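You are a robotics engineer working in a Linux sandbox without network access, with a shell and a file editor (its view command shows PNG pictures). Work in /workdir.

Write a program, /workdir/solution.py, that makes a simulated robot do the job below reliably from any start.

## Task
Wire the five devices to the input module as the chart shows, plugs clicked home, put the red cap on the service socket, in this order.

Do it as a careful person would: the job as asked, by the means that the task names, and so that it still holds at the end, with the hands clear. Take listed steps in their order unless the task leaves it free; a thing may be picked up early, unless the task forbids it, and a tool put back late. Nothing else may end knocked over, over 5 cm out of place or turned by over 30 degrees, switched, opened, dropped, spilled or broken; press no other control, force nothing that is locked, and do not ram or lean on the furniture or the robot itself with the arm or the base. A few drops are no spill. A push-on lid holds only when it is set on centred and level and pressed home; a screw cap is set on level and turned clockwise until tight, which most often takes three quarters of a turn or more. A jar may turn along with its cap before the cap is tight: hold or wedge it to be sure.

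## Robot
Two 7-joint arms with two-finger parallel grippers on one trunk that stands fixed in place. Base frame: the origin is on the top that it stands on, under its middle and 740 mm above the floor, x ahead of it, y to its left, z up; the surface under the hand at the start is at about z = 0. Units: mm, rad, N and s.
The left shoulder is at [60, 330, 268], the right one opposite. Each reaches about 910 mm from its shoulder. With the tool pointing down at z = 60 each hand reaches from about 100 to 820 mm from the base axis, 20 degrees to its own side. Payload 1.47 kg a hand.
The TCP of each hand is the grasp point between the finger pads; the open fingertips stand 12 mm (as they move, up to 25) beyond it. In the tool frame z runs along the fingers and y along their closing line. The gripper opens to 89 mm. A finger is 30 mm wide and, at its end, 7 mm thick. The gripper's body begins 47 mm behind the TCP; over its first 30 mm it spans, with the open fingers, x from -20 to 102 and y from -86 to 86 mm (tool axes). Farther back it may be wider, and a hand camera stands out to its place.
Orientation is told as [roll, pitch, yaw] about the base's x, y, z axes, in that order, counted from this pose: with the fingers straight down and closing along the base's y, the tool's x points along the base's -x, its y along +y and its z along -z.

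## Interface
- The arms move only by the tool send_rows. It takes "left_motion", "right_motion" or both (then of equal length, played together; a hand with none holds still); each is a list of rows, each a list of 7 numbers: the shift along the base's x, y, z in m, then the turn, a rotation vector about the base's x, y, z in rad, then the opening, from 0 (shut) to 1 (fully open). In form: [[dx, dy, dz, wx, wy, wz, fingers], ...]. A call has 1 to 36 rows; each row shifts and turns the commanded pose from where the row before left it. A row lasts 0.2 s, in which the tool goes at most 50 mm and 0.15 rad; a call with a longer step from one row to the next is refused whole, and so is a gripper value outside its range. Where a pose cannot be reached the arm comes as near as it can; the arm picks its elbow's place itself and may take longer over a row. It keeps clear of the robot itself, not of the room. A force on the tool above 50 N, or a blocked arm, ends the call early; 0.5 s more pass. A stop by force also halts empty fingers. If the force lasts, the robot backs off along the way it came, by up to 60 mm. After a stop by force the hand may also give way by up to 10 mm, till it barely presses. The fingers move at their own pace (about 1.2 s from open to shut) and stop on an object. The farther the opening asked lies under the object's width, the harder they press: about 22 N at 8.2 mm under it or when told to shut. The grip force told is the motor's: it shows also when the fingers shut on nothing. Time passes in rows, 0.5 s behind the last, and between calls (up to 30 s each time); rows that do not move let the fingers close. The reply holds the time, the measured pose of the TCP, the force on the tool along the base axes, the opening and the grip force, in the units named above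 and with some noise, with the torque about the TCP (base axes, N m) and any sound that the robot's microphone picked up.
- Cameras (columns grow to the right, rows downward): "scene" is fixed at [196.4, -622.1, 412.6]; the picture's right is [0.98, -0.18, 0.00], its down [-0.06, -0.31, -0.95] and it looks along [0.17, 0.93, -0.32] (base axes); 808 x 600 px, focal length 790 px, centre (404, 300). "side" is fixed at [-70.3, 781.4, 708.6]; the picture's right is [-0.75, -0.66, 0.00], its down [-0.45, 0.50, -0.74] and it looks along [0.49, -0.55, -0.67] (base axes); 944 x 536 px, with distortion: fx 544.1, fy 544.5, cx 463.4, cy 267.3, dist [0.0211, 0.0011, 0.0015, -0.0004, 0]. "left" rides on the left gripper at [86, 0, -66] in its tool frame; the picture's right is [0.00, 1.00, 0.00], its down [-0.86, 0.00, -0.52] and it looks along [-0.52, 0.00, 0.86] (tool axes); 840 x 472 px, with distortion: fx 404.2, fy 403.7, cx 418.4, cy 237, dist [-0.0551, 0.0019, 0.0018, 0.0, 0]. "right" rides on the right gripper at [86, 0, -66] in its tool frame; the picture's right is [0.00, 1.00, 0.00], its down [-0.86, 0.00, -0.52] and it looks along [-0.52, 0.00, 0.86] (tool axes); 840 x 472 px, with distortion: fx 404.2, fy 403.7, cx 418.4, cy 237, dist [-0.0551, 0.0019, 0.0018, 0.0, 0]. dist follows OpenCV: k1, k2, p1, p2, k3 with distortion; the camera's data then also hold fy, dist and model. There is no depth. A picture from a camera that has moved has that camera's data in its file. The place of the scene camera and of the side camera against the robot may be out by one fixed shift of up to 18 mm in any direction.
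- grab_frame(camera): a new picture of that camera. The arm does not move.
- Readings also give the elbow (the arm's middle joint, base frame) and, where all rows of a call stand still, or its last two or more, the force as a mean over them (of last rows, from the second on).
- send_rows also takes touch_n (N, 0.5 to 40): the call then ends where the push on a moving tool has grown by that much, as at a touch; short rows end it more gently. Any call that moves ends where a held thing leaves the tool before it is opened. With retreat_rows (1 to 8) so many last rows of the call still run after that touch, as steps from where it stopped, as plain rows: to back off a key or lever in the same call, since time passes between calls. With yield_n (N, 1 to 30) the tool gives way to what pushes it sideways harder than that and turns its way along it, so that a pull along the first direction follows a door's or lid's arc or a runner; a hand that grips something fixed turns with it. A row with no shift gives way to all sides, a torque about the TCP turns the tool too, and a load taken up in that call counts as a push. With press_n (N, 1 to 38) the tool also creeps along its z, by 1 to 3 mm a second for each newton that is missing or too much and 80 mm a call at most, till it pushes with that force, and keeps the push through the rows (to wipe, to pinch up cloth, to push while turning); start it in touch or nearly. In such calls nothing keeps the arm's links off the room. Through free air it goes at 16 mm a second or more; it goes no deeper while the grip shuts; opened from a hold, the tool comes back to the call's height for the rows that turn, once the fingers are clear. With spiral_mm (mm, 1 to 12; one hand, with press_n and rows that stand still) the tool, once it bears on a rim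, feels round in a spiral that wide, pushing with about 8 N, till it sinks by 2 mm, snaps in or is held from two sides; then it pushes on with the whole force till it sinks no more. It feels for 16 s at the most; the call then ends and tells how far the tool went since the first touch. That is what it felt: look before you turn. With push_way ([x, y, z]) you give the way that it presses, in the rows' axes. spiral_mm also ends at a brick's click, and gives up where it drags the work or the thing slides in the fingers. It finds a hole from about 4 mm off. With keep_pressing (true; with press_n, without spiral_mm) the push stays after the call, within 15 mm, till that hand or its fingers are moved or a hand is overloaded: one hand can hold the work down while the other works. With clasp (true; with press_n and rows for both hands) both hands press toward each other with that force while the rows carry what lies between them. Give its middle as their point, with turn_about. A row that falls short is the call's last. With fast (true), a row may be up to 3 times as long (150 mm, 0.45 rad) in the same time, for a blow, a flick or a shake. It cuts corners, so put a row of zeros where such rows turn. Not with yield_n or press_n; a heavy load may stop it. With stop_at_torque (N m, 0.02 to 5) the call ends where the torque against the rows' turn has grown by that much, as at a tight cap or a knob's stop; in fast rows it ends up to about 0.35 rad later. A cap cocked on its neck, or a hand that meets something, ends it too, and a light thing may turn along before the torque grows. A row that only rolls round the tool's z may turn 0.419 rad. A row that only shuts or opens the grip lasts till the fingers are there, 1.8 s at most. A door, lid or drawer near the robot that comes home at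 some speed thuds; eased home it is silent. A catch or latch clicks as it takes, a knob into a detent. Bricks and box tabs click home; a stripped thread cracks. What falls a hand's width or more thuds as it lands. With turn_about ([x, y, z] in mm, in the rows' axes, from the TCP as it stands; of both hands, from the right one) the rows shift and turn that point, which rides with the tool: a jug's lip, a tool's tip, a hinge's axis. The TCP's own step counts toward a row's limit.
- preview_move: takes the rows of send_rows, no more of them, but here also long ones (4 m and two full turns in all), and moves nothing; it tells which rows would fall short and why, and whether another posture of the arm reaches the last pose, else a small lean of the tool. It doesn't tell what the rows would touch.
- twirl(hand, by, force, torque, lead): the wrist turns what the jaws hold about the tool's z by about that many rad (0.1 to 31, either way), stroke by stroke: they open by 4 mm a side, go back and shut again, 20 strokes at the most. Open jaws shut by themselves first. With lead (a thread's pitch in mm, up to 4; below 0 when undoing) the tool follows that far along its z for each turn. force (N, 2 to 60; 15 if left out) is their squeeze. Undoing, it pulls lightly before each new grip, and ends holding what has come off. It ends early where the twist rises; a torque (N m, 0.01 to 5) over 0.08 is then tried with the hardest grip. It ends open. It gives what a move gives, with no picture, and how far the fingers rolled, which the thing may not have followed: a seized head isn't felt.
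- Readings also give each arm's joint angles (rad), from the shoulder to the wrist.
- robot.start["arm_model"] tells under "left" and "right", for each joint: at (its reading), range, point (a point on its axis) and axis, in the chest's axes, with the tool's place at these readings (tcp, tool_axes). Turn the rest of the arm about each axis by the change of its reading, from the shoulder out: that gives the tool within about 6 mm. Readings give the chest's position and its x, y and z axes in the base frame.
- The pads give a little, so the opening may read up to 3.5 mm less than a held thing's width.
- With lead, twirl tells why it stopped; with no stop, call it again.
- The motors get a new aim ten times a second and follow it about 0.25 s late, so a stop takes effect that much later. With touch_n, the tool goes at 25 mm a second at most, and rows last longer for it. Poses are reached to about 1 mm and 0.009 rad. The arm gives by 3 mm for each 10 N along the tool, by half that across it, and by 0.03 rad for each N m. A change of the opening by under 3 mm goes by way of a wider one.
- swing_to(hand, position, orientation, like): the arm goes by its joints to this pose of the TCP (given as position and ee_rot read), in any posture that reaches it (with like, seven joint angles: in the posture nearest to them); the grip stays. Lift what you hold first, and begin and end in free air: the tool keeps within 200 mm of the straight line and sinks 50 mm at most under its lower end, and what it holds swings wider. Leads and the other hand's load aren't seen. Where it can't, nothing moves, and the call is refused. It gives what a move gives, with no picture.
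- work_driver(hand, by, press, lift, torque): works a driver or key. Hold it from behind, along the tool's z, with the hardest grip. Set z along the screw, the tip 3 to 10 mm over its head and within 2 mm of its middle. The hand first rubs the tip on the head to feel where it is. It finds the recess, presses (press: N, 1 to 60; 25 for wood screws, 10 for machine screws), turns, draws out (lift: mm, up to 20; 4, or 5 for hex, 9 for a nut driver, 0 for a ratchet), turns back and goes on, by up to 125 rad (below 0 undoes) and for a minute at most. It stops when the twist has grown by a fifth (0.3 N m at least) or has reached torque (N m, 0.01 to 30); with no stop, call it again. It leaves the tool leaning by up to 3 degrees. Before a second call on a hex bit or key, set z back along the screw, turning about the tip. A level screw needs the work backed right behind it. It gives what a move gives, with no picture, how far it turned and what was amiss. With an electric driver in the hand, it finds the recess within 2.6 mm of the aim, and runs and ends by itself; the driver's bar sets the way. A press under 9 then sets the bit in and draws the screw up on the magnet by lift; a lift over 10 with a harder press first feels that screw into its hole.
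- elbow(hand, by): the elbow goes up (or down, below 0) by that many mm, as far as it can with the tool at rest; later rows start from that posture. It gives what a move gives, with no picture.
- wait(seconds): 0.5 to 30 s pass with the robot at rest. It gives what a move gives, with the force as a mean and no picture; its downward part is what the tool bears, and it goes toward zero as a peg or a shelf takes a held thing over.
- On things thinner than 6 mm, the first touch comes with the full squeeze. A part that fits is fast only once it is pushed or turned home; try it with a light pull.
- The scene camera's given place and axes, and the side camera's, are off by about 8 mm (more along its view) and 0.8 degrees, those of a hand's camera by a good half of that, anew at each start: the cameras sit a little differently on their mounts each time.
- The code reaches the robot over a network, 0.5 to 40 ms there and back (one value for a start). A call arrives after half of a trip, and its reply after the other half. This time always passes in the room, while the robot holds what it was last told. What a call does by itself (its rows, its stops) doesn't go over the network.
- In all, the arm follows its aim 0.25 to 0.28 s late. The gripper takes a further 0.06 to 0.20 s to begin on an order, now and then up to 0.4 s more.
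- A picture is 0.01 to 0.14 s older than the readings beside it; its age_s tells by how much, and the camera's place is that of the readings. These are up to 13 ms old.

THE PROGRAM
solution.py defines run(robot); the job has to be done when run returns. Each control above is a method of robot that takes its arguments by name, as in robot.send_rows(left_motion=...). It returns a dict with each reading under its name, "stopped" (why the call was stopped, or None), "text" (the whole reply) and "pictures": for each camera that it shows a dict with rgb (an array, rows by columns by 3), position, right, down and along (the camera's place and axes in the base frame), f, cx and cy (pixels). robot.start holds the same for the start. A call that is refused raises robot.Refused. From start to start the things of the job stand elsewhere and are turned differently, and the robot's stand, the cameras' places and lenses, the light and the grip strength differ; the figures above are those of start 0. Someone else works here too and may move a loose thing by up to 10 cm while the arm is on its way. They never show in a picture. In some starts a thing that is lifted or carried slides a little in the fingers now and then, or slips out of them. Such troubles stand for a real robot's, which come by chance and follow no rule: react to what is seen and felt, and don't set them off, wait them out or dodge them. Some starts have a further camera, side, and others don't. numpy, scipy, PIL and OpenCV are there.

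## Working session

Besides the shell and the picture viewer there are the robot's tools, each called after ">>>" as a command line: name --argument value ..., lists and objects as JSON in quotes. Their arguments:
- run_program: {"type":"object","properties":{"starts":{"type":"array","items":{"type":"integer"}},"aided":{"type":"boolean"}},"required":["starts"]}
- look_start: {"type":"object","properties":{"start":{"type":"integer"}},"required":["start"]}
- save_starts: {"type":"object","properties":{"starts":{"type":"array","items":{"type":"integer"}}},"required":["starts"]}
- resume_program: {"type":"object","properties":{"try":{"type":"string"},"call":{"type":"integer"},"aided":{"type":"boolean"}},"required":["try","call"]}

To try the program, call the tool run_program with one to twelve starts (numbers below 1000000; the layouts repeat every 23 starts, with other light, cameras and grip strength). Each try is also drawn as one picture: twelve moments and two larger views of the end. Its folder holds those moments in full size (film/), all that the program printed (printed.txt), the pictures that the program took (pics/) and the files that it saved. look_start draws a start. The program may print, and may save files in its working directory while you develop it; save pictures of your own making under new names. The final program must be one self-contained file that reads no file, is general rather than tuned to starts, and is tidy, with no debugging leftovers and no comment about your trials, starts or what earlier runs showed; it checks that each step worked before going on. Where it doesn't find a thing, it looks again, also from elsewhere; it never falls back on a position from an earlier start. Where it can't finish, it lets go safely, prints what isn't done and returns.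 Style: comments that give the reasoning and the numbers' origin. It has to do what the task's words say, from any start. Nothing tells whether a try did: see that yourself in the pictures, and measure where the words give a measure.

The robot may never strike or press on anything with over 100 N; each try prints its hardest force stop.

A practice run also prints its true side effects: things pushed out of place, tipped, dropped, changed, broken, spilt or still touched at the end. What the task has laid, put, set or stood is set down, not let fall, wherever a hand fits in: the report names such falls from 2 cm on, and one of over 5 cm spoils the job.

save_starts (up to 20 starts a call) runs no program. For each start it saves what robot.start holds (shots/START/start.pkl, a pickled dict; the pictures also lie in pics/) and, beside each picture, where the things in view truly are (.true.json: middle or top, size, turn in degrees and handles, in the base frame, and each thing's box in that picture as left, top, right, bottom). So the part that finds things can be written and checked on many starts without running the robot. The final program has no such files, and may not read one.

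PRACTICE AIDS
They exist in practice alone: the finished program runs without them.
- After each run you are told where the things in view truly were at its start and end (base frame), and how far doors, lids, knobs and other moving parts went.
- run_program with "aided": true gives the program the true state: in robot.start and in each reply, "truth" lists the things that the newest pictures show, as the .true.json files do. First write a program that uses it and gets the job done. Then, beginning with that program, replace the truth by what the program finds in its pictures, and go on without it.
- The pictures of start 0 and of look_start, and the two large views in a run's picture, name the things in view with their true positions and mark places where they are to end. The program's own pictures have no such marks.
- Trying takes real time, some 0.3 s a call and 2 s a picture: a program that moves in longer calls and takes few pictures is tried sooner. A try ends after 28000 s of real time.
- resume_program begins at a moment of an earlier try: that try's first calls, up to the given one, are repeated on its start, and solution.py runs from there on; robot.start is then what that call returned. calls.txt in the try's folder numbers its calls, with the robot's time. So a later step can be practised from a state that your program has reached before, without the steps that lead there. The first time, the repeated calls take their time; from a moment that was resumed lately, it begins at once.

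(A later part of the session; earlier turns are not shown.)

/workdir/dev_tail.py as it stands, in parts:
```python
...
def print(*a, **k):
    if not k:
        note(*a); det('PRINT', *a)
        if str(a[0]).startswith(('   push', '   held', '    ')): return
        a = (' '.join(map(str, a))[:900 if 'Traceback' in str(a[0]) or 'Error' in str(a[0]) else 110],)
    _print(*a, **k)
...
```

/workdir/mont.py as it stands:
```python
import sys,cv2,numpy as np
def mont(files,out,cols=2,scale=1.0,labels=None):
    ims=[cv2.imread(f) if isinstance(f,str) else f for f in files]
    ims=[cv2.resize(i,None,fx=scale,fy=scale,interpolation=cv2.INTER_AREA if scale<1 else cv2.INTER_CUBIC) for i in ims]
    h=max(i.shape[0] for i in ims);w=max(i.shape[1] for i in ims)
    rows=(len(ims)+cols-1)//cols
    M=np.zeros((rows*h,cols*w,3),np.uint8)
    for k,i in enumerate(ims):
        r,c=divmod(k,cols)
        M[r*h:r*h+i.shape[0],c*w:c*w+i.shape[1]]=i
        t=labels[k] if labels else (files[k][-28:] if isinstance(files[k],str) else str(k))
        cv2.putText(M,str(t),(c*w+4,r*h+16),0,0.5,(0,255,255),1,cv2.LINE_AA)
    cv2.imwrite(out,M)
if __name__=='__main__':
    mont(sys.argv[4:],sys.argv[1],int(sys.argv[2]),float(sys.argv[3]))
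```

View /workdir/runs/039_start130/film.png

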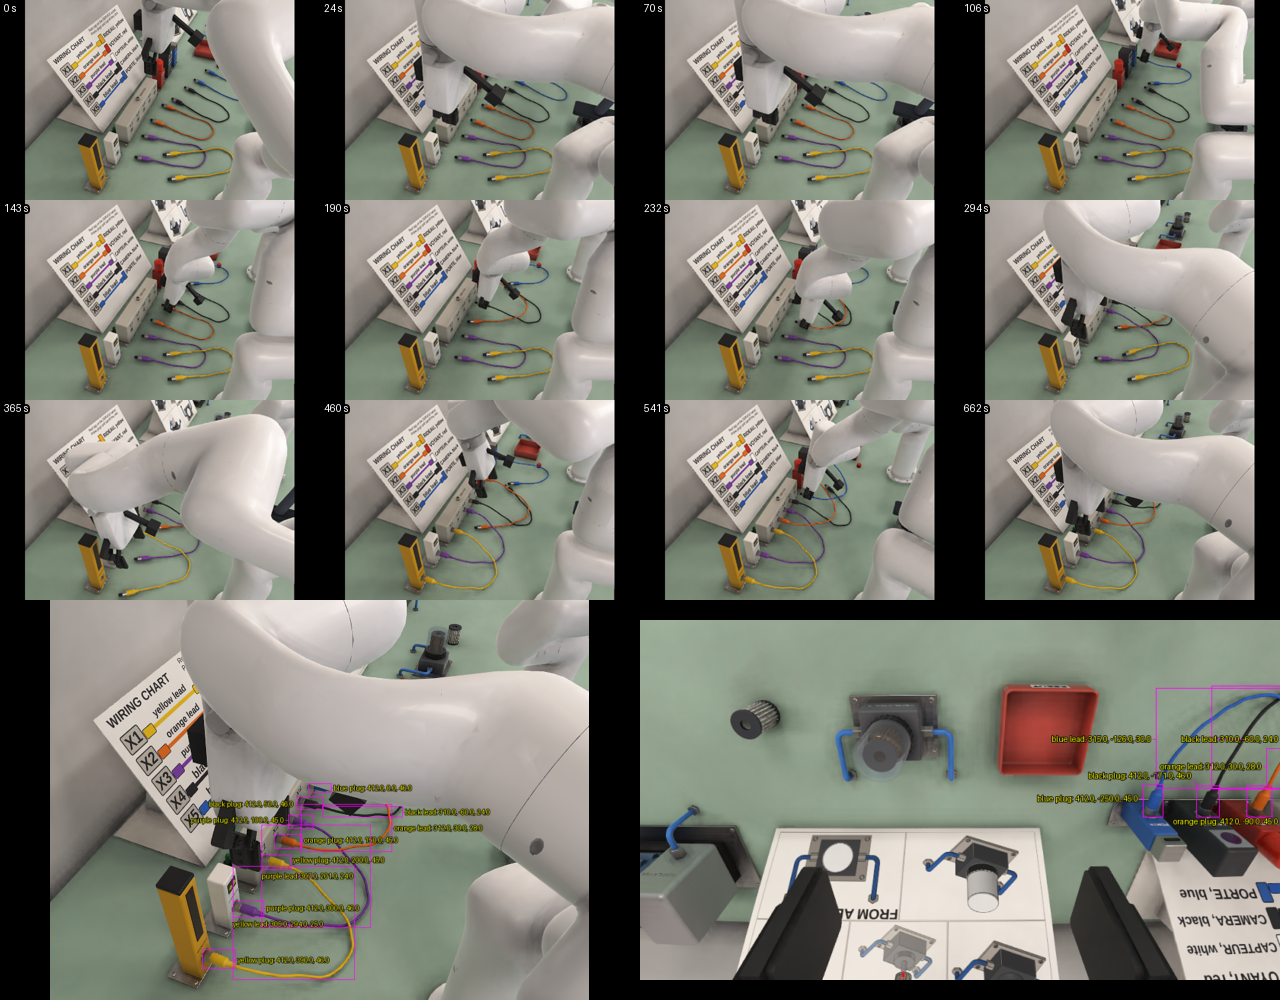

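>>> run_program --starts '[134,135,136,137,138,139,140,141,142,143,144,145]'

```text
start 134: the program ran to its end; ended at 510 s after 333 calls; force stops 0; side effects: none; picture: runs/040_start134/film.png
truly, at the start (base frame, mm): yellow lead middle [248.0, 411.0, 3.0]; yellow plug middle [373.0, 410.0, 8.0], turned -111.0 degrees; yellow plug middle [340.0, 328.0, 8.0], turned -111.0 degrees; orange lead middle [222.0, 80.0, 3.0]; orange plug middle [338.0, 128.0, 8.0], turned -87.0 degrees; orange plug middle [340.0, 40.0, 8.0], turned -88.0 degrees; purple lead middle [240.0, 126.0, 4.0]; purple plug middle [353.0, 180.0, 8.0], turned -85.0 degrees; purple plug middle [361.0, 92.0, 8.0], turned -85.0 degrees; black lead middle [240.0, -32.0, 3.0]; black plug middle [364.0, -17.0, 8.0], turned -104.0 degrees; black plug middle [343.0, -103.0, 8.0], turned -104.0 degrees; blue lead middle [183.0, -168.0, 3.0]; blue plug middle [308.0, -169.0, 8.0], turned -111.0 degrees; blue plug middle [277.0, -251.0, 8.0], turned -111.0 degrees; service socket middle [452.0, 100.0, 90.0], turned -90.0 degrees
truly, at the end (base frame, mm): yellow lead middle [306.0, 293.0, 24.0]; yellow plug middle [412.0, 390.0, 46.0], turned -90.0 degrees; yellow plug middle [412.0, 200.0, 45.0], turned -90.0 degrees; orange lead middle [313.0, 30.0, 27.0]; orange plug middle [412.0, 150.0, 46.0], turned -90.0 degrees; orange plug middle [412.0, -90.0, 45.0], turned -90.0 degrees; purple lead middle [307.0, 201.0, 24.0]; purple plug middle [412.0, 300.0, 46.0], turned -90.0 degrees; purple plug middle [412.0, 100.0, 45.0], turned -90.0 degrees; black lead middle [310.0, -61.0, 23.0]; black plug middle [412.0, 50.0, 46.0], turned -90.0 degrees; black plug middle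 [412.0, -170.0, 45.0], turned -90.0 degrees; blue lead middle [315.0, -126.0, 29.0]; blue plug middle [412.0, 0.0, 45.0], turned -90.0 degrees; blue plug middle [412.0, -250.0, 45.0], turned -89.0 degrees; service socket middle [452.0, 100.0, 90.0], turned -90.0 degrees
All ten plugs are home and the cap is on.

start 135: the program ran to its end; ended at 530 s after 339 calls; force stops 0; side effects: none; picture: runs/040_start135/film.png
truly, at the start (base frame, mm): yellow lead middle [220.0, 522.0, 3.0]; yellow plug middle [344.0, 537.0, 8.0], turned -104.0 degrees; yellow plug middle [323.0, 451.0, 8.0], turned -104.0 degrees; orange lead middle [248.0, 252.0, 3.0]; orange plug middle [374.0, 255.0, 8.0], turned -106.0 degrees; orange plug middle [343.0, 173.0, 8.0], turned -110.0 degrees; purple lead middle [220.0, 329.0, 5.0]; purple plug middle [320.0, 403.0, 8.0], turned -70.0 degrees; purple plug middle [341.0, 331.0, 8.0], turned -73.0 degrees; black lead middle [252.0, 65.0, 3.0]; black plug middle [369.0, 111.0, 8.0], turned -89.0 degrees; black plug middle [370.0, 24.0, 8.0], turned -89.0 degrees; blue lead middle [200.0, -83.0, 3.0]; blue plug middle [293.0, 0.0, 8.0], turned -69.0 degrees; blue plug middle [325.0, -82.0, 8.0], turned -69.0 degrees; service socket middle [452.0, 250.0, 90.0], turned -90.0 degrees
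truly, at the end (base frame, mm): yellow lead middle [305.0, 445.0, 25.0]; yellow plug middle [412.0, 541.0, 46.0], turned -90.0 degrees; yellow plug middle [412.0, 350.0, 46.0], turned -90.0 degrees; orange lead middle [313.0, 180.0, 26.0]; orange plug middle [412.0, 300.0, 46.0], turned -89.0 degrees; orange plug middle [412.0, 60.0, 46.0], turned -91.0 degrees; purple lead middle [306.0, 350.0, 26.0]; purple plug middle [412.0, 450.0, 46.0], turned -90.0 degrees; purple plug middle [412.0, 250.0, 46.0], turned -91.0 degrees; black lead middle [310.0, 91.0, 24.0]; black plug middle [412.0, 200.0, 46.0], turned -90.0 degrees; black plug middle [412.0, -20.0, 46.0], turned -90.0 degrees; blue lead middle [315.0, 24.0, 29.0]; blue plug middle [412.0, 150.0, 46.0], turned -90.0 degrees; blue plug middle [412.0, -100.0, 45.0], turned -90.0 degrees; service socket middle [452.0, 250.0, 90.0], turned -90.0 degrees
Setback: stopped in row 9 (left hand): the held thing left the tool; the commanded pose is now the measured one.
Setback: stopped in row 8 (left hand): the held thing left the tool; the commanded pose is now the measured one.
All ten plugs are home and the cap is on.

start 136: the program ran to its end; ended at 552 s after 344 calls; force stops 0; side effects: none; picture: runs/040_start136/film.png
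truly, at the start (base frame, mm): yellow lead middle [238.0, 280.0, 3.0]; yellow plug middle [362.0, 295.0, 8.0], turned -104.0 degrees; yellow plug middle [340.0, 209.0, 8.0], turned -104.0 degrees; orange lead middle [249.0, -25.0, 3.0]; orange plug middle [366.0, 22.0, 8.0], turned -89.0 degrees; orange plug middle [366.0, -67.0, 8.0], turned -88.0 degrees; purple lead middle [248.0, -7.0, 4.0]; purple plug middle [355.0, 63.0, 8.0], turned -78.0 degrees; purple plug middle [369.0, -25.0, 8.0], turned -78.0 degrees; black lead middle [205.0, -166.0, 3.0]; black plug middle [323.0, -124.0, 8.0], turned -91.0 degrees; black plug middle [321.0, -212.0, 8.0], turned -91.0 degrees; blue lead middle [253.0, -380.0, 3.0]; blue plug middle [337.0, -289.0, 8.0], turned -63.0 degrees; blue plug middle [377.0, -367.0, 8.0], turned -63.0 degrees; service socket middle [452.0, 0.0, 90.0], turned -90.0 degrees
truly, at the end (base frame, mm): yellow lead middle [305.0, 194.0, 23.0]; yellow plug middle [412.0, 290.0, 45.0], turned -90.0 degrees; yellow plug middle [412.0, 100.0, 45.0], turned -90.0 degrees; orange lead middle [313.0, -69.0, 25.0]; orange plug middle [412.0, 50.0, 45.0], turned -90.0 degrees; orange plug middle [412.0, -190.0, 45.0], turned -90.0 degrees; purple lead middle [306.0, 101.0, 27.0]; purple plug middle [412.0, 200.0, 45.0], turned -90.0 degrees; purple plug middle [412.0, 0.0, 46.0], turned -90.0 degrees; black lead middle [310.0, -159.0, 24.0]; black plug middle [412.0, -50.0, 46.0], turned -90.0 degrees; black plug middle [412.0, -270.0, 46.0], turned -90.0 degrees; blue lead middle [314.0, -226.0, 29.0]; blue plug middle [412.0, -100.0, 46.0], turned -89.0 degrees; blue plug middle [412.0, -350.0, 45.0], turned -90.0 degrees; service socket middle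 [452.0, 0.0, 90.0], turned -90.0 degrees
Setback: the purple plug is no longer where it was.
Setback: the plug does not go into X3.
All ten plugs are home and the cap is on.

start 137: the program ran to its end; ended at 525 s after 334 calls; force stops 0; side effects: none; picture: runs/040_start137/film.png
truly, at the start (base frame, mm): yellow lead middle [232.0, 305.0, 3.0]; yellow plug middle [317.0, 398.0, 8.0], turned -63.0 degrees; yellow plug middle [356.0, 319.0, 8.0], turned -63.0 degrees; orange lead middle [248.0, 63.0, 4.0]; orange plug middle [365.0, 108.0, 8.0], turned -90.0 degrees; orange plug middle [365.0, 20.0, 8.0], turned -90.0 degrees; purple lead middle [220.0, 90.0, 3.0]; purple plug middle [329.0, 152.0, 8.0], turned -81.0 degrees; purple plug middle [343.0, 65.0, 8.0], turned -81.0 degrees; black lead middle [238.0, -70.0, 3.0]; black plug middle [352.0, -17.0, 8.0], turned -86.0 degrees; black plug middle [358.0, -105.0, 8.0], turned -86.0 degrees; blue lead middle [204.0, -202.0, 3.0]; blue plug middle [317.0, -147.0, 8.0], turned -85.0 degrees; blue plug middle [325.0, -235.0, 8.0], turned -85.0 degrees; service socket middle [452.0, 100.0, 90.0], turned -90.0 degrees
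truly, at the end (base frame, mm): yellow lead middle [305.0, 294.0, 24.0]; yellow plug middle [412.0, 390.0, 46.0], turned -89.0 degrees; yellow plug middle [412.0, 200.0, 46.0], turned -90.0 degrees; orange lead middle [313.0, 29.0, 27.0]; orange plug middle [413.0, 150.0, 45.0], turned -90.0 degrees; orange plug middle [412.0, -90.0, 46.0], turned -89.0 degrees; purple lead middle [307.0, 201.0, 26.0]; purple plug middle [412.0, 300.0, 46.0], turned -90.0 degrees; purple plug middle [412.0, 100.0, 46.0], turned -90.0 degrees; black lead middle [310.0, -61.0, 25.0]; black plug middle [412.0, 50.0, 46.0], turned -90.0 degrees; black plug middle [412.0, -170.0, 46.0], turned -89.0 degrees; blue lead middle [314.0, -126.0, 30.0]; blue plug middle [412.0, 0.0, 46.0], turned -89.0 degrees; blue plug middle [412.0, -250.0, 46.0], turned -90.0 degrees; service socket middle [452.0, 100.0, 90.0], turned -90.0 degrees
Setback: stopped in row 7 (right hand): the held thing left the tool; the commanded pose is now the measured one.
All ten plugs are home and the cap is on.

start 138: the program ran to its end; ended at 507 s after 324 calls; force stops 0; side effects: none; picture: runs/040_start138/film.png
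truly, at the start (base frame, mm): yellow lead middle [182.0, 536.0, 3.0]; yellow plug middle [306.0, 546.0, 8.0], turned -106.0 degrees; yellow plug middle [282.0, 461.0, 8.0], turned -106.0 degrees; orange lead middle [260.0, 315.0, 4.0]; orange plug middle [380.0, 350.0, 8.0], turned -89.0 degrees; orange plug middle [373.0, 271.0, 8.0], turned -93.0 degrees; purple lead middle [260.0, 340.0, 3.0]; purple plug middle [362.0, 401.0, 8.0], turned -80.0 degrees; purple plug middle [389.0, 316.0, 8.0], turned -85.0 degrees; black lead middle [155.0, 177.0, 3.0]; black plug middle [272.0, 222.0, 8.0], turned -90.0 degrees; black plug middle [272.0, 134.0, 8.0], turned -90.0 degrees; blue lead middle [248.0, -7.0, 3.0]; blue plug middle [372.0, 5.0, 8.0], turned -105.0 degrees; blue plug middle [349.0, -80.0, 8.0], turned -105.0 degrees; service socket middle [452.0, 250.0, 90.0], turned -90.0 degrees
truly, at the end (base frame, mm): yellow lead middle [305.0, 444.0, 24.0]; yellow plug middle [412.0, 541.0, 45.0], turned -91.0 degrees; yellow plug middle [412.0, 350.0, 46.0], turned -90.0 degrees; orange lead middle [312.0, 181.0, 30.0]; orange plug middle [412.0, 300.0, 46.0], turned -89.0 degrees; orange plug middle [412.0, 60.0, 46.0], turned -91.0 degrees; purple lead middle [307.0, 350.0, 24.0]; purple plug middle [412.0, 450.0, 46.0], turned -90.0 degrees; purple plug middle [412.0, 250.0, 46.0], turned -90.0 degrees; black lead middle [310.0, 90.0, 24.0]; black plug middle [412.0, 200.0, 45.0], turned -89.0 degrees; black plug middle [412.0, -20.0, 45.0], turned -90.0 degrees; blue lead middle [315.0, 25.0, 28.0]; blue plug middle [412.0, 150.0, 46.0], turned -90.0 degrees; blue plug middle [412.0, -100.0, 46.0], turned -90.0 degrees; service socket middle [452.0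, 250.0, 90.0], turned -90.0 degrees
All ten plugs are home and the cap is on.

start 139: the program ran to its end; ended at 442 s after 291 calls; force stops 0; side effects: none; picture: runs/040_start139/film.png
truly, at the start (base frame, mm): yellow lead middle [241.0, 303.0, 3.0]; yellow plug middle [337.0, 384.0, 8.0], turned -71.0 degrees; yellow plug middle [366.0, 301.0, 8.0], turned -71.0 degrees; orange lead middle [236.0, 200.0, 6.0]; orange plug middle [363.0, 212.0, 8.0], turned -98.0 degrees; orange plug middle [337.0, 139.0, 8.0], turned -107.0 degrees; purple lead middle [247.0, 193.0, 3.0]; purple plug middle [351.0, 253.0, 8.0], turned -81.0 degrees; purple plug middle [375.0, 167.0, 8.0], turned -86.0 degrees; black lead middle [201.0, 77.0, 3.0]; black plug middle [325.0, 59.0, 8.0], turned -117.0 degrees; black plug middle [283.0, -15.0, 8.0], turned -121.0 degrees; blue lead middle [242.0, -196.0, 3.0]; blue plug middle [358.0, -150.0, 8.0], turned -89.0 degrees; blue plug middle [360.0, -238.0, 8.0], turned -89.0 degrees; service socket middle [452.0, 100.0, 90.0], turned -90.0 degrees
truly, at the end (base frame, mm): yellow lead middle [306.0, 294.0, 24.0]; yellow plug middle [412.0, 390.0, 46.0], turned -90.0 degrees; yellow plug middle [412.0, 200.0, 45.0], turned -90.0 degrees; orange lead middle [312.0, 30.0, 29.0]; orange plug middle [412.0, 150.0, 46.0], turned -89.0 degrees; orange plug middle [412.0, -90.0, 45.0], turned -90.0 degrees; purple lead middle [307.0, 201.0, 24.0]; purple plug middle [412.0, 300.0, 46.0], turned -90.0 degrees; purple plug middle [412.0, 100.0, 45.0], turned -90.0 degrees; black lead middle [310.0, -61.0, 25.0]; black plug middle [412.0, 50.0, 46.0], turned -89.0 degrees; black plug middle [412.0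, -170.0, 46.0], turned -90.0 degrees; blue lead middle [315.0, -127.0, 25.0]; blue plug middle [411.0, -1.0, 46.0], turned -88.0 degrees; blue plug middle [412.0, -250.0, 46.0], turned -90.0 degrees; service socket middle [452.0, 100.0, 90.0], turned -90.0 degrees
All ten plugs are home and the cap is on.

start 140: the program ran to its end; ended at 535 s after 329 calls; force stops 0; side effects: none; picture: runs/040_start140/film.png
truly, at the start (base frame, mm): yellow lead middle [257.0, 429.0, 3.0]; yellow plug middle [382.0, 425.0, 8.0], turned -113.0 degrees; yellow plug middle [348.0, 344.0, 8.0], turned -113.0 degrees; orange lead middle [237.0, 157.0, 4.0]; orange plug middle [358.0, 193.0, 8.0], turned -89.0 degrees; orange plug middle [350.0, 111.0, 8.0], turned -96.0 degrees; purple lead middle [259.0, 191.0, 3.0]; purple plug middle [371.0, 240.0, 8.0], turned -95.0 degrees; purple plug middle [380.0, 150.0, 8.0], turned -86.0 degrees; black lead middle [177.0, -30.0, 3.0]; black plug middle [298.0, 1.0, 8.0], turned -96.0 degrees; black plug middle [289.0, -86.0, 8.0], turned -96.0 degrees; blue lead middle [185.0, -176.0, 3.0]; blue plug middle [309.0, -178.0, 8.0], turned -112.0 degrees; blue plug middle [277.0, -259.0, 8.0], turned -111.0 degrees; service socket middle [452.0, 100.0, 90.0], turned -90.0 degrees
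truly, at the end (base frame, mm): yellow lead middle [306.0, 294.0, 24.0]; yellow plug middle [412.0, 390.0, 46.0], turned -89.0 degrees; yellow plug middle [412.0, 200.0, 45.0], turned -90.0 degrees; orange lead middle [313.0, 31.0, 28.0]; orange plug middle [412.0, 150.0, 46.0], turned -90.0 degrees; orange plug middle [412.0, -90.0, 46.0], turned -90.0 degrees; purple lead middle [307.0, 200.0, 25.0]; purple plug middle [412.0, 300.0, 46.0], turned -89.0 degrees; purple plug middle [412.0, 100.0, 46.0], turned -90.0 degrees; black lead middle [310.0, -60.0, 24.0]; black plug middle [412.0, 50.0, 45.0], turned -90.0 degrees; black plug middle [412.0, -170.0, 46.0], turned -89.0 degrees; blue lead middle [315.0, -125.0, 26.0]; blue plug middle [412.0, 0.0, 45.0], turned -89.0 degrees; blue plug middle [412.0, -250.0, 46.0], turned -91.0 degrees; service socket middle [452.0, 100.0, 90.0], turned -90.0 degrees
All ten plugs are home and the cap is on.

start 141: the program ran to its end; ended at 1518 s after 1011 calls; force stops 0; side effects: none; picture: runs/040_start141/film.png
truly, at the start (base frame, mm): yellow lead middle [253.0, 343.0, 3.0]; yellow plug middle [363.0, 402.0, 8.0], turned -83.0 degrees; yellow plug middle [374.0, 314.0, 8.0], turned -83.0 degrees; orange lead middle [251.0, 28.0, 3.0]; orange plug middle [342.0, 114.0, 8.0], turned -67.0 degrees; orange plug middle [376.0, 33.0, 8.0], turned -67.0 degrees; purple lead middle [229.0, 242.0, 3.0]; purple plug middle [352.0, 265.0, 8.0], turned -100.0 degrees; purple plug middle [336.0, 178.0, 8.0], turned -100.0 degrees; black lead middle [229.0, -83.0, 3.0]; black plug middle [338.0, -21.0, 8.0], turned -81.0 degrees; black plug middle [351.0, -108.0, 8.0], turned -81.0 degrees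; blue lead middle [176.0, -126.0, 5.0]; blue plug middle [296.0, -161.0, 8.0], turned -128.0 degrees; blue plug middle [243.0, -231.0, 8.0], turned -127.0 degrees; service socket middle [452.0, 100.0, 90.0], turned -90.0 degrees
truly, at the end (base frame, mm): yellow lead middle [305.0, 293.0, 24.0]; yellow plug middle [413.0, 390.0, 45.0], turned -90.0 degrees; yellow plug middle [412.0, 200.0, 46.0], turned -90.0 degrees; orange lead middle [313.0, 31.0, 23.0]; orange plug middle [412.0, 150.0, 45.0], turned -90.0 degrees; orange plug middle [412.0, -90.0, 45.0], turned -92.0 degrees; purple lead middle [307.0, 200.0, 25.0]; purple plug middle [412.0, 300.0, 46.0], turned -89.0 degrees; purple plug middle [412.0, 100.0, 46.0], turned -91.0 degrees; black lead middle [333.0, -96.0, 42.0]; black plug middle [412.0, 49.0, 45.0], turned -88.0 degrees; black plug middle [412.0, -169.0, 44.0], turned -94.0 degrees; blue lead middle [319.0, -132.0, 27.0]; blue plug middle [412.0, -250.0, 46.0], turned 89.0 degrees; blue plug middle [412.0, -1.0, 45.0], turned -89.0 degrees; service socket middle [452.0, 100.0, 90.0], turned -90.0 degrees
Setback: no way to take the plug for PORTE.
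Setback: the plug does not go into PORTE.
The plug in CAMERA is not quite home.
The plug in X4 is not quite home.
Setback: the black plug is no longer where it was.
Setback: the black plug is no longer where it was.
Setback: the black plug is no longer where it was.
Setback: the black plug is no longer where it was.
Setback: the plugs keep changing their places.
Setback: the plugs keep changing their places.
Setback: the plugs keep changing their places.
Setback: the right arm fell short.
All ten plugs are home and the cap is on.

start 142: the program ran to its end; ended at 511 s after 338 calls; force stops 0; side effects: none; picture: runs/040_start142/film.png
truly, at the start (base frame, mm): yellow lead middle [259.0, 285.0, 3.0]; yellow plug middle [373.0, 335.0, 8.0], turned -87.0 degrees; yellow plug middle [377.0, 247.0, 8.0], turned -87.0 degrees; orange lead middle [225.0, -5.0, 4.0]; orange plug middle [346.0, 19.0, 8.0], turned -99.0 degrees; orange plug middle [334.0, -70.0, 8.0], turned -100.0 degrees; purple lead middle [254.0, 29.0, 3.0]; purple plug middle [371.0, 71.0, 8.0], turned -91.0 degrees; purple plug middle [371.0, -18.0, 8.0], turned -92.0 degrees; black lead middle [198.0, -119.0, 3.0]; black plug middle [323.0, -115.0, 8.0], turned -109.0 degrees; black plug middle [294.0, -198.0, 8.0], turned -109.0 degrees; blue lead middle [241.0, -307.0, 3.0]; blue plug middle [359.0, -268.0, 8.0], turned -92.0 degrees; blue plug middle [356.0, -356.0, 8.0], turned -92.0 degrees; service socket middle [452.0, 0.0, 90.0], turned -90.0 degrees
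truly, at the end (base frame, mm): yellow lead middle [305.0, 193.0, 23.0]; yellow plug middle [412.0, 290.0, 45.0], turned -90.0 degrees; yellow plug middle [412.0, 100.0, 45.0], turned -90.0 degrees; orange lead middle [312.0, -69.0, 28.0]; orange plug middle [412.0, 50.0, 45.0], turned -90.0 degrees; orange plug middle [412.0, -190.0, 45.0], turned -90.0 degrees; purple lead middle [307.0, 102.0, 23.0]; purple plug middle [412.0, 200.0, 45.0], turned -90.0 degrees; purple plug middle [412.0, 0.0, 46.0], turned -91.0 degrees; black lead middle [310.0, -159.0, 24.0]; black plug middle [412.0, -50.0, 45.0], turned -90.0 degrees; black plug middle [412.0, -270.0, 46.0], turned -90.0 degrees; blue lead middle [314.0, -226.0, 29.0]; blue plug middle [412.0, -100.0, 45.0], turned -89.0 degrees; blue plug middle [412.0, -350.0, 46.0], turned -90.0 degrees; service socket middle [452.0, 0.0, 90.0], turned -90.0 degrees
Setback: stopped in row 7 (left hand): the held thing left the tool; the commanded pose is now the measured one.
All ten plugs are home and the cap is on.

start 143: the program ran to its end; ended at 522 s after 343 calls; force stops 0; side effects: none; picture: runs/040_start143/film.png
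truly, at the start (base frame, mm): yellow lead middle [218.0, 411.0, 3.0]; yellow plug middle [342.0, 401.0, 8.0], turned -115.0 degrees; yellow plug middle [305.0, 322.0, 8.0], turned -115.0 degrees; orange lead middle [242.0, 26.0, 3.0]; orange plug middle [339.0, 106.0, 8.0], turned -71.0 degrees; orange plug middle [367.0, 22.0, 8.0], turned -71.0 degrees; purple lead middle [230.0, 250.0, 3.0]; purple plug middle [353.0, 272.0, 8.0], turned -100.0 degrees; purple plug middle [337.0, 186.0, 8.0], turned -100.0 degrees; black lead middle [252.0, -92.0, 3.0]; black plug middle [364.0, -37.0, 8.0], turned -84.0 degrees; black plug middle [373.0, -124.0, 8.0], turned -84.0 degrees; blue lead middle [165.0, -203.0, 3.0]; blue plug middle [282.0, -162.0, 8.0], turned -91.0 degrees; blue plug middle [280.0, -250.0, 8.0], turned -91.0 degrees; service socket middle [452.0, 100.0, 90.0], turned -90.0 degrees
truly, at the end (base frame, mm): yellow lead middle [305.0, 295.0, 24.0]; yellow plug middle [412.0, 390.0, 46.0], turned -89.0 degrees; yellow plug middle [412.0, 200.0, 45.0], turned -91.0 degrees; orange lead middle [313.0, 31.0, 23.0]; orange plug middle [412.0, 150.0, 46.0], turned -90.0 degrees; orange plug middle [412.0, -90.0, 45.0], turned -91.0 degrees; purple lead middle [306.0, 199.0, 25.0]; purple plug middle [412.0, 299.0, 46.0], turned -89.0 degrees; purple plug middle [412.0, 100.0, 46.0], turned -90.0 degrees; black lead middle [310.0, -64.0, 25.0]; black plug middle [412.0, 50.0, 45.0], turned -90.0 degrees; black plug middle [412.0, -170.0, 46.0], turned -89.0 degrees; blue lead middle [316.0, -125.0, 25.0]; blue plug middle [412.0, 0.0, 45.0], turned -90.0 degrees; blue plug middle [412.0, -250.0, 45.0], turned -91.0 degrees; service socket middle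 [452.0, 100.0, 90.0], turned -90.0 degrees
All ten plugs are home and the cap is on.

start 144: the program ran to its end; ended at 452 s after 290 calls; force stops 0; side effects: none; picture: runs/040_start144/film.png
truly, at the start (base frame, mm): yellow lead middle [238.0, 323.0, 3.0]; yellow plug middle [324.0, 415.0, 8.0], turned -64.0 degrees; yellow plug middle [362.0, 335.0, 8.0], turned -64.0 degrees; orange lead middle [219.0, 79.0, 4.0]; orange plug middle [343.0, 110.0, 8.0], turned -93.0 degrees; orange plug middle [327.0, 24.0, 8.0], turned -96.0 degrees; purple lead middle [257.0, 131.0, 3.0]; purple plug middle [378.0, 162.0, 8.0], turned -96.0 degrees; purple plug middle [369.0, 75.0, 8.0], turned -96.0 degrees; black lead middle [225.0, -88.0, 3.0]; black plug middle [338.0, -35.0, 8.0], turned -86.0 degrees; black plug middle [345.0, -123.0, 8.0], turned -86.0 degrees; blue lead middle [256.0, -295.0, 3.0]; blue plug middle [337.0, -200.0, 8.0], turned -61.0 degrees; blue plug middle [379.0, -277.0, 8.0], turned -61.0 degrees; service socket middle [452.0, 100.0, 90.0], turned -90.0 degrees
truly, at the end (base frame, mm): yellow lead middle [305.0, 294.0, 24.0]; yellow plug middle [412.0, 390.0, 45.0], turned -90.0 degrees; yellow plug middle [413.0, 200.0, 45.0], turned -90.0 degrees; orange lead middle [313.0, 30.0, 26.0]; orange plug middle [413.0, 150.0, 45.0], turned -90.0 degrees; orange plug middle [412.0, -90.0, 45.0], turned -90.0 degrees; purple lead middle [307.0, 201.0, 23.0]; purple plug middle [412.0, 300.0, 46.0], turned -90.0 degrees; purple plug middle [412.0, 100.0, 45.0], turned -90.0 degrees; black lead middle [310.0, -60.0, 24.0]; black plug middle [412.0, 50.0, 46.0], turned -90.0 degrees; black plug middle [412.0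, -170.0, 46.0], turned -89.0 degrees; blue lead middle [315.0, -126.0, 28.0]; blue plug middle [412.0, 0.0, 45.0], turned -90.0 degrees; blue plug middle [412.0, -250.0, 45.0], turned -90.0 degrees; service socket middle [452.0, 100.0, 90.0], turned -90.0 degrees
All ten plugs are home and the cap is on.

start 145: the program ran to its end; ended at 717 s after 462 calls; force stops 0; side effects: none; picture: runs/040_start145/film.png
truly, at the start (base frame, mm): yellow lead middle [193.0, 214.0, 4.0]; yellow plug middle [294.0, 287.0, 8.0], turned -74.0 degrees; yellow plug middle [317.0, 203.0, 8.0], turned -75.0 degrees; orange lead middle [205.0, -25.0, 3.0]; orange plug middle [326.0, 7.0, 8.0], turned -96.0 degrees; orange plug middle [317.0, -81.0, 8.0], turned -96.0 degrees; purple lead middle [231.0, 142.0, 4.0]; purple plug middle [355.0, 148.0, 8.0], turned -108.0 degrees; purple plug middle [328.0, 64.0, 8.0], turned -109.0 degrees; black lead middle [206.0, -187.0, 3.0]; black plug middle [320.0, -137.0, 8.0], turned -87.0 degrees; black plug middle [325.0, -224.0, 8.0], turned -87.0 degrees; blue lead middle [228.0, -316.0, 3.0]; blue plug middle [346.0, -277.0, 8.0], turned -93.0 degrees; blue plug middle [342.0, -365.0, 8.0], turned -93.0 degrees; service socket middle [452.0, 0.0, 90.0], turned -90.0 degrees
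truly, at the end (base frame, mm): yellow lead middle [314.0, 209.0, 29.0]; yellow plug middle [413.0, 290.0, 45.0], turned -90.0 degrees; yellow plug middle [411.0, 101.0, 45.0], turned -93.0 degrees; orange lead middle [313.0, -70.0, 25.0]; orange plug middle [412.0, 50.0, 45.0], turned -90.0 degrees; orange plug middle [412.0, -190.0, 45.0], turned -90.0 degrees; purple lead middle [307.0, 107.0, 32.0]; purple plug middle [412.0, 200.0, 46.0], turned -91.0 degrees; purple plug middle [412.0, 0.0, 45.0], turned -90.0 degrees; black lead middle [310.0, -160.0, 24.0]; black plug middle [412.0, -50.0, 45.0], turned -90.0 degrees; black plug middle [412.0, -270.0, 46.0], turned -90.0 degrees; blue lead middle [314.0, -226.0, 29.0]; blue plug middle [412.0, -100.0, 46.0], turned -89.0 degrees; blue plug middle [412.0, -350.0, 46.0], turned -90.0 degrees; service socket middle [452.0, 0.0, 90.0], turned -90.0 degrees
Setback: the plug does not go into CAPTEUR.
All ten plugs are home and the cap is on.
```

```bash
cd /workdir && ls runs/040_start141 && ls runs/040_start141/pics | wc -l && ls runs/040_start141/pics | tail -12 && python3 -c "
import cv2,glob
from mont import mont
fs=[sorted(glob.glob(f'runs/040_start{n}/pics/*.png')+glob.glob(f'runs/040_start{n}/pics/*.jpg'))[-1] for n in range(134,146)]
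print(fs)
mont(fs,'/tmp/caps.png',3,0.75,list(range(134,146)))
"
```

```text
calls.txt
film
film.png
pics
printed.txt
solution.py
478
966_right.json
966_right.png
968_right.json
968_right.png
971_right.json
971_right.png
976_right.json
976_right.png
990_right.json
990_right.png
992_right.json
992_right.png
['runs/040_start134/pics/373_right.png', 'runs/040_start135/pics/379_left.png', 'runs/040_start136/pics/386_right.png', 'runs/040_start137/pics/375_left.png', 'runs/040_start138/pics/363_left.png', 'runs/040_start139/pics/329_right.png', 'runs/040_start140/pics/369_right.png', 'runs/040_start141/pics/992_right.png', 'runs/040_start142/pics/379_right.png', 'runs/040_start143/pics/386_right.png', 'runs/040_start144/pics/327_right.png', 'runs/040_start145/pics/509_right.png']
```

View /tmp/caps.png

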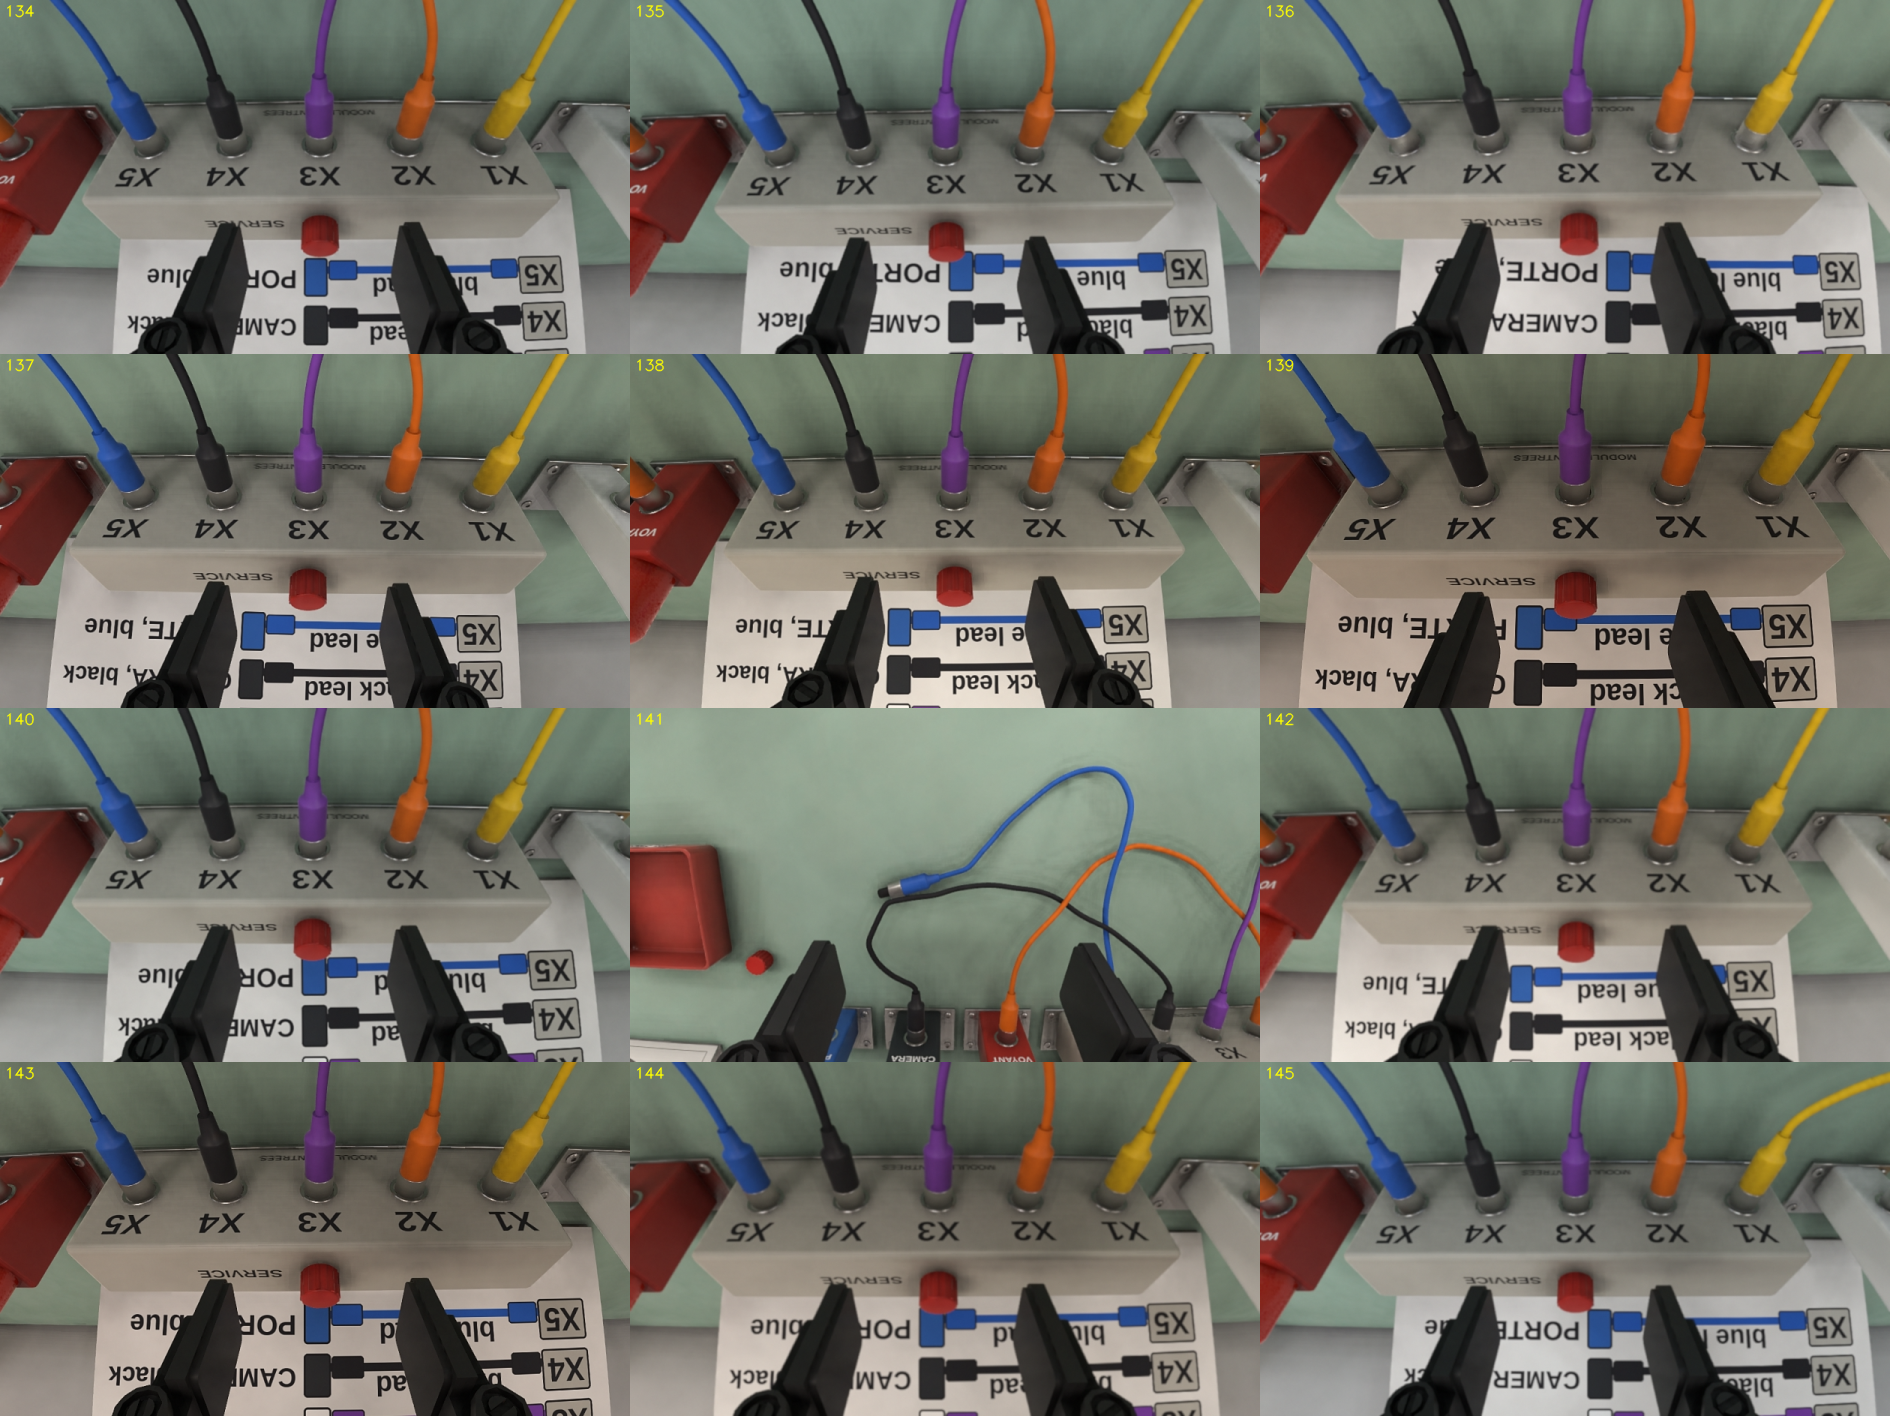

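View /workdir/runs/040_start141/film.png

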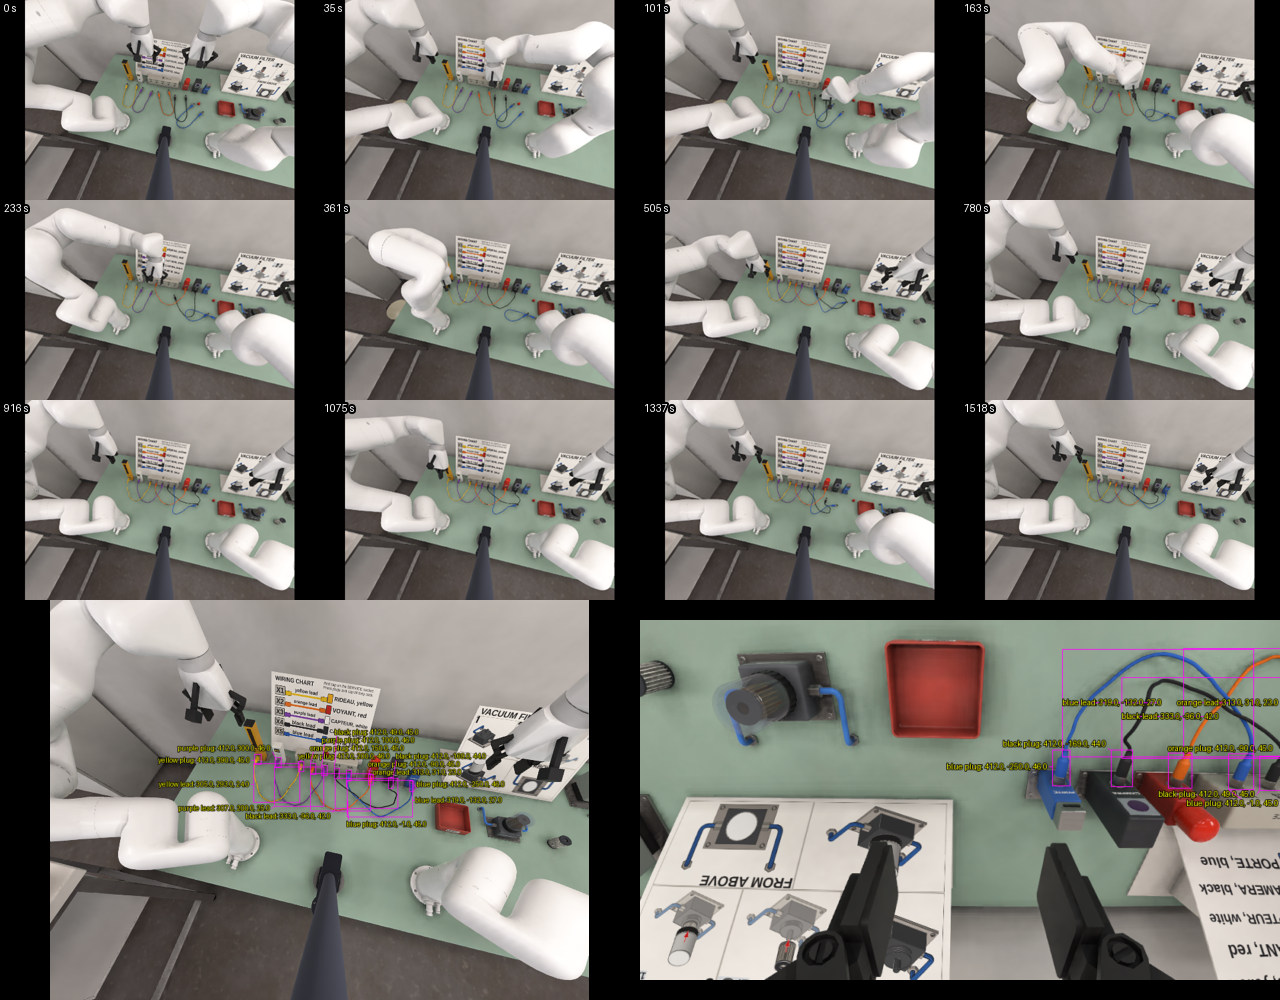

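```bash
cd /workdir && python3 -c "
import cv2,glob,os
from mont import mont
fs=sorted(glob.glob('runs/040_start141/pics/*.png'),key=lambda f:int(os.path.basename(f).split('_')[0]))
print([os.path.basename(f) for f in fs[-14:]])
mont(fs[-12:],'/tmp/last141.png',3,0.75,[os.path.basename(f) for f in fs[-12:]])
"; head -c 1500 runs/040_start141/calls.txt; echo; grep -c . runs/040_start141/calls.txt; grep -n -i "press_n\|touch_n" runs/040_start141/calls.txt | head -5; cat runs/040_start141/printed.txt; ls; cat build.sh
```

```text
['1018_right.png', '1021_right.png', '1026_right.png', '1034_right.png', '1036_right.png', '1039_right.png', '1041_right.png', '1044_left.png', '1046_left.png', '1050_right.png', '1052_right.png', '1056_right.png', '1061_right.png', '1070_right.png']
1 2.4 s send_rows
2 5.1 s send_rows
3 8.4 s send_rows
4 8.4 s grab_frame
5 9.4 s preview_move
6 11.1 s send_rows
7 11.1 s grab_frame
8 11.3 s preview_move
9 13.0 s send_rows
10 13.0 s grab_frame
11 13.2 s preview_move
12 15.1 s send_rows
13 15.1 s grab_frame
14 16.7 s send_rows
15 16.8 s grab_frame
16 18.3 s send_rows
17 18.3 s grab_frame
18 19.9 s send_rows
19 19.9 s grab_frame
20 21.2 s send_rows
21 23.0 s swing_to
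22 26.0 s send_rows
23 26.0 s grab_frame
24 27.1 s preview_move
25 28.8 s send_rows
26 28.8 s grab_frame
27 29.0 s preview_move
28 31.3 s send_rows
29 31.3 s grab_frame
30 31.5 s preview_move
31 33.2 s send_rows
32 33.2 s grab_frame
33 33.4 s preview_move
34 35.3 s send_rows
35 35.3 s grab_frame
36 37.0 s send_rows
37 37.0 s grab_frame
38 38.5 s send_rows
39 38.5 s grab_frame
40 40.1 s send_rows
41 40.1 s grab_frame
42 56.7 s send_rows
43 58.7 s swing_to
44 58.7 s preview_move
45 60.6 s send_rows
46 60.6 s grab_frame
47 62.0 s send_rows
48 62.0 s grab_frame
49 65.1 s preview_move
50 66.6 s send_rows
51 66.6 s grab_frame
52 69.0 s send_rows
53 71.5 s send_rows
54 72.8 s send_rows
55 76.3 s send_rows
56 77.1 s send_rows
57 78.8 s send_rows
58 79.9 s send_rows
59 81.3 s send_rows
60 83.0 s send_rows
61 85.6 s send_rows
62 85.7 s preview_move
63 88.0 s send_rows
64 88.0 s grab_frame
65 89.3 s send_rows
66 89.4 s grab_frame
67 94.2 s preview_move
68 95.9 s send_rows
69 96.0 s grab_frame
70 98.3 s send_rows
71 101.1 s send_rows
72 101.8 s send_rows
73 103.1 s send_rows
1011
Setback: no way to take the plug for PORTE.
Setback: the plug does not go into PORTE.
The plug in CAMERA is not quite home.
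The plug in X4 is not quite home.
Setback: the black plug is no longer where it was.
Setback: the black plug is no longer where it was.
Setback: the black plug is no longer where it was.
Setback: the black plug is no longer where it was.
Setback: the plugs keep changing their places.
Setback: the plugs keep changing their places.
Setback: the plugs keep changing their places.
Setback: the right arm fell short.
All ten plugs are home and the cap is on.
__pycache__
aided.py
ba0.py
build.sh
cal006.pkl
capheld.pkl
chk.py
col.py
det.sh
detail.txt
dev_tail.py
dev_tail_plain.py
drop_tail.py
e1.py
e2.py
e3.py
e4.py
e5.py
e_cap.py
e_cap2.py
ed.py
exp1.py
exp2.py
exp3.py
exp4.py
exp5.py
exp6.py
exp7.py
exp8.py
exp9.py
held.pkl
kin.py
lib0.py
m2.py
mont.py
pics
pp.py
runs
seat.pkl
shots
show.py
solution.py
src
src_011
src_017
src_018
src_024
src_028
src_036
src_038
start0
t_app.py
t_b.py
t_c104.py
t_c2.py
t_c3.py
t_cal.py
t_cap.py
t_cap4.py
t_capall.py
t_cast.py
t_clear.py
t_cov.py
t_dry.py
t_e1.py
t_h.py
t_h2.py
t_held.py
t_held0.py
t_map.py
t_mem.py
t_nq.py
t_plan.py
t_plug.py
t_plug2.py
t_prof.py
t_q.py
t_rec.py
t_reg.py
t_seat.py
t_seat2.py
t_sign.py
t_st.py
t_trace.py
t_tray.py
t_wb.py
t_wr.py
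v
#!/bin/sh
cd /workdir; cat src/*.py > solution.py
[ "$1" = final ] || cat dev_tail.py >> solution.py
python3 -m py_compile solution.py
```

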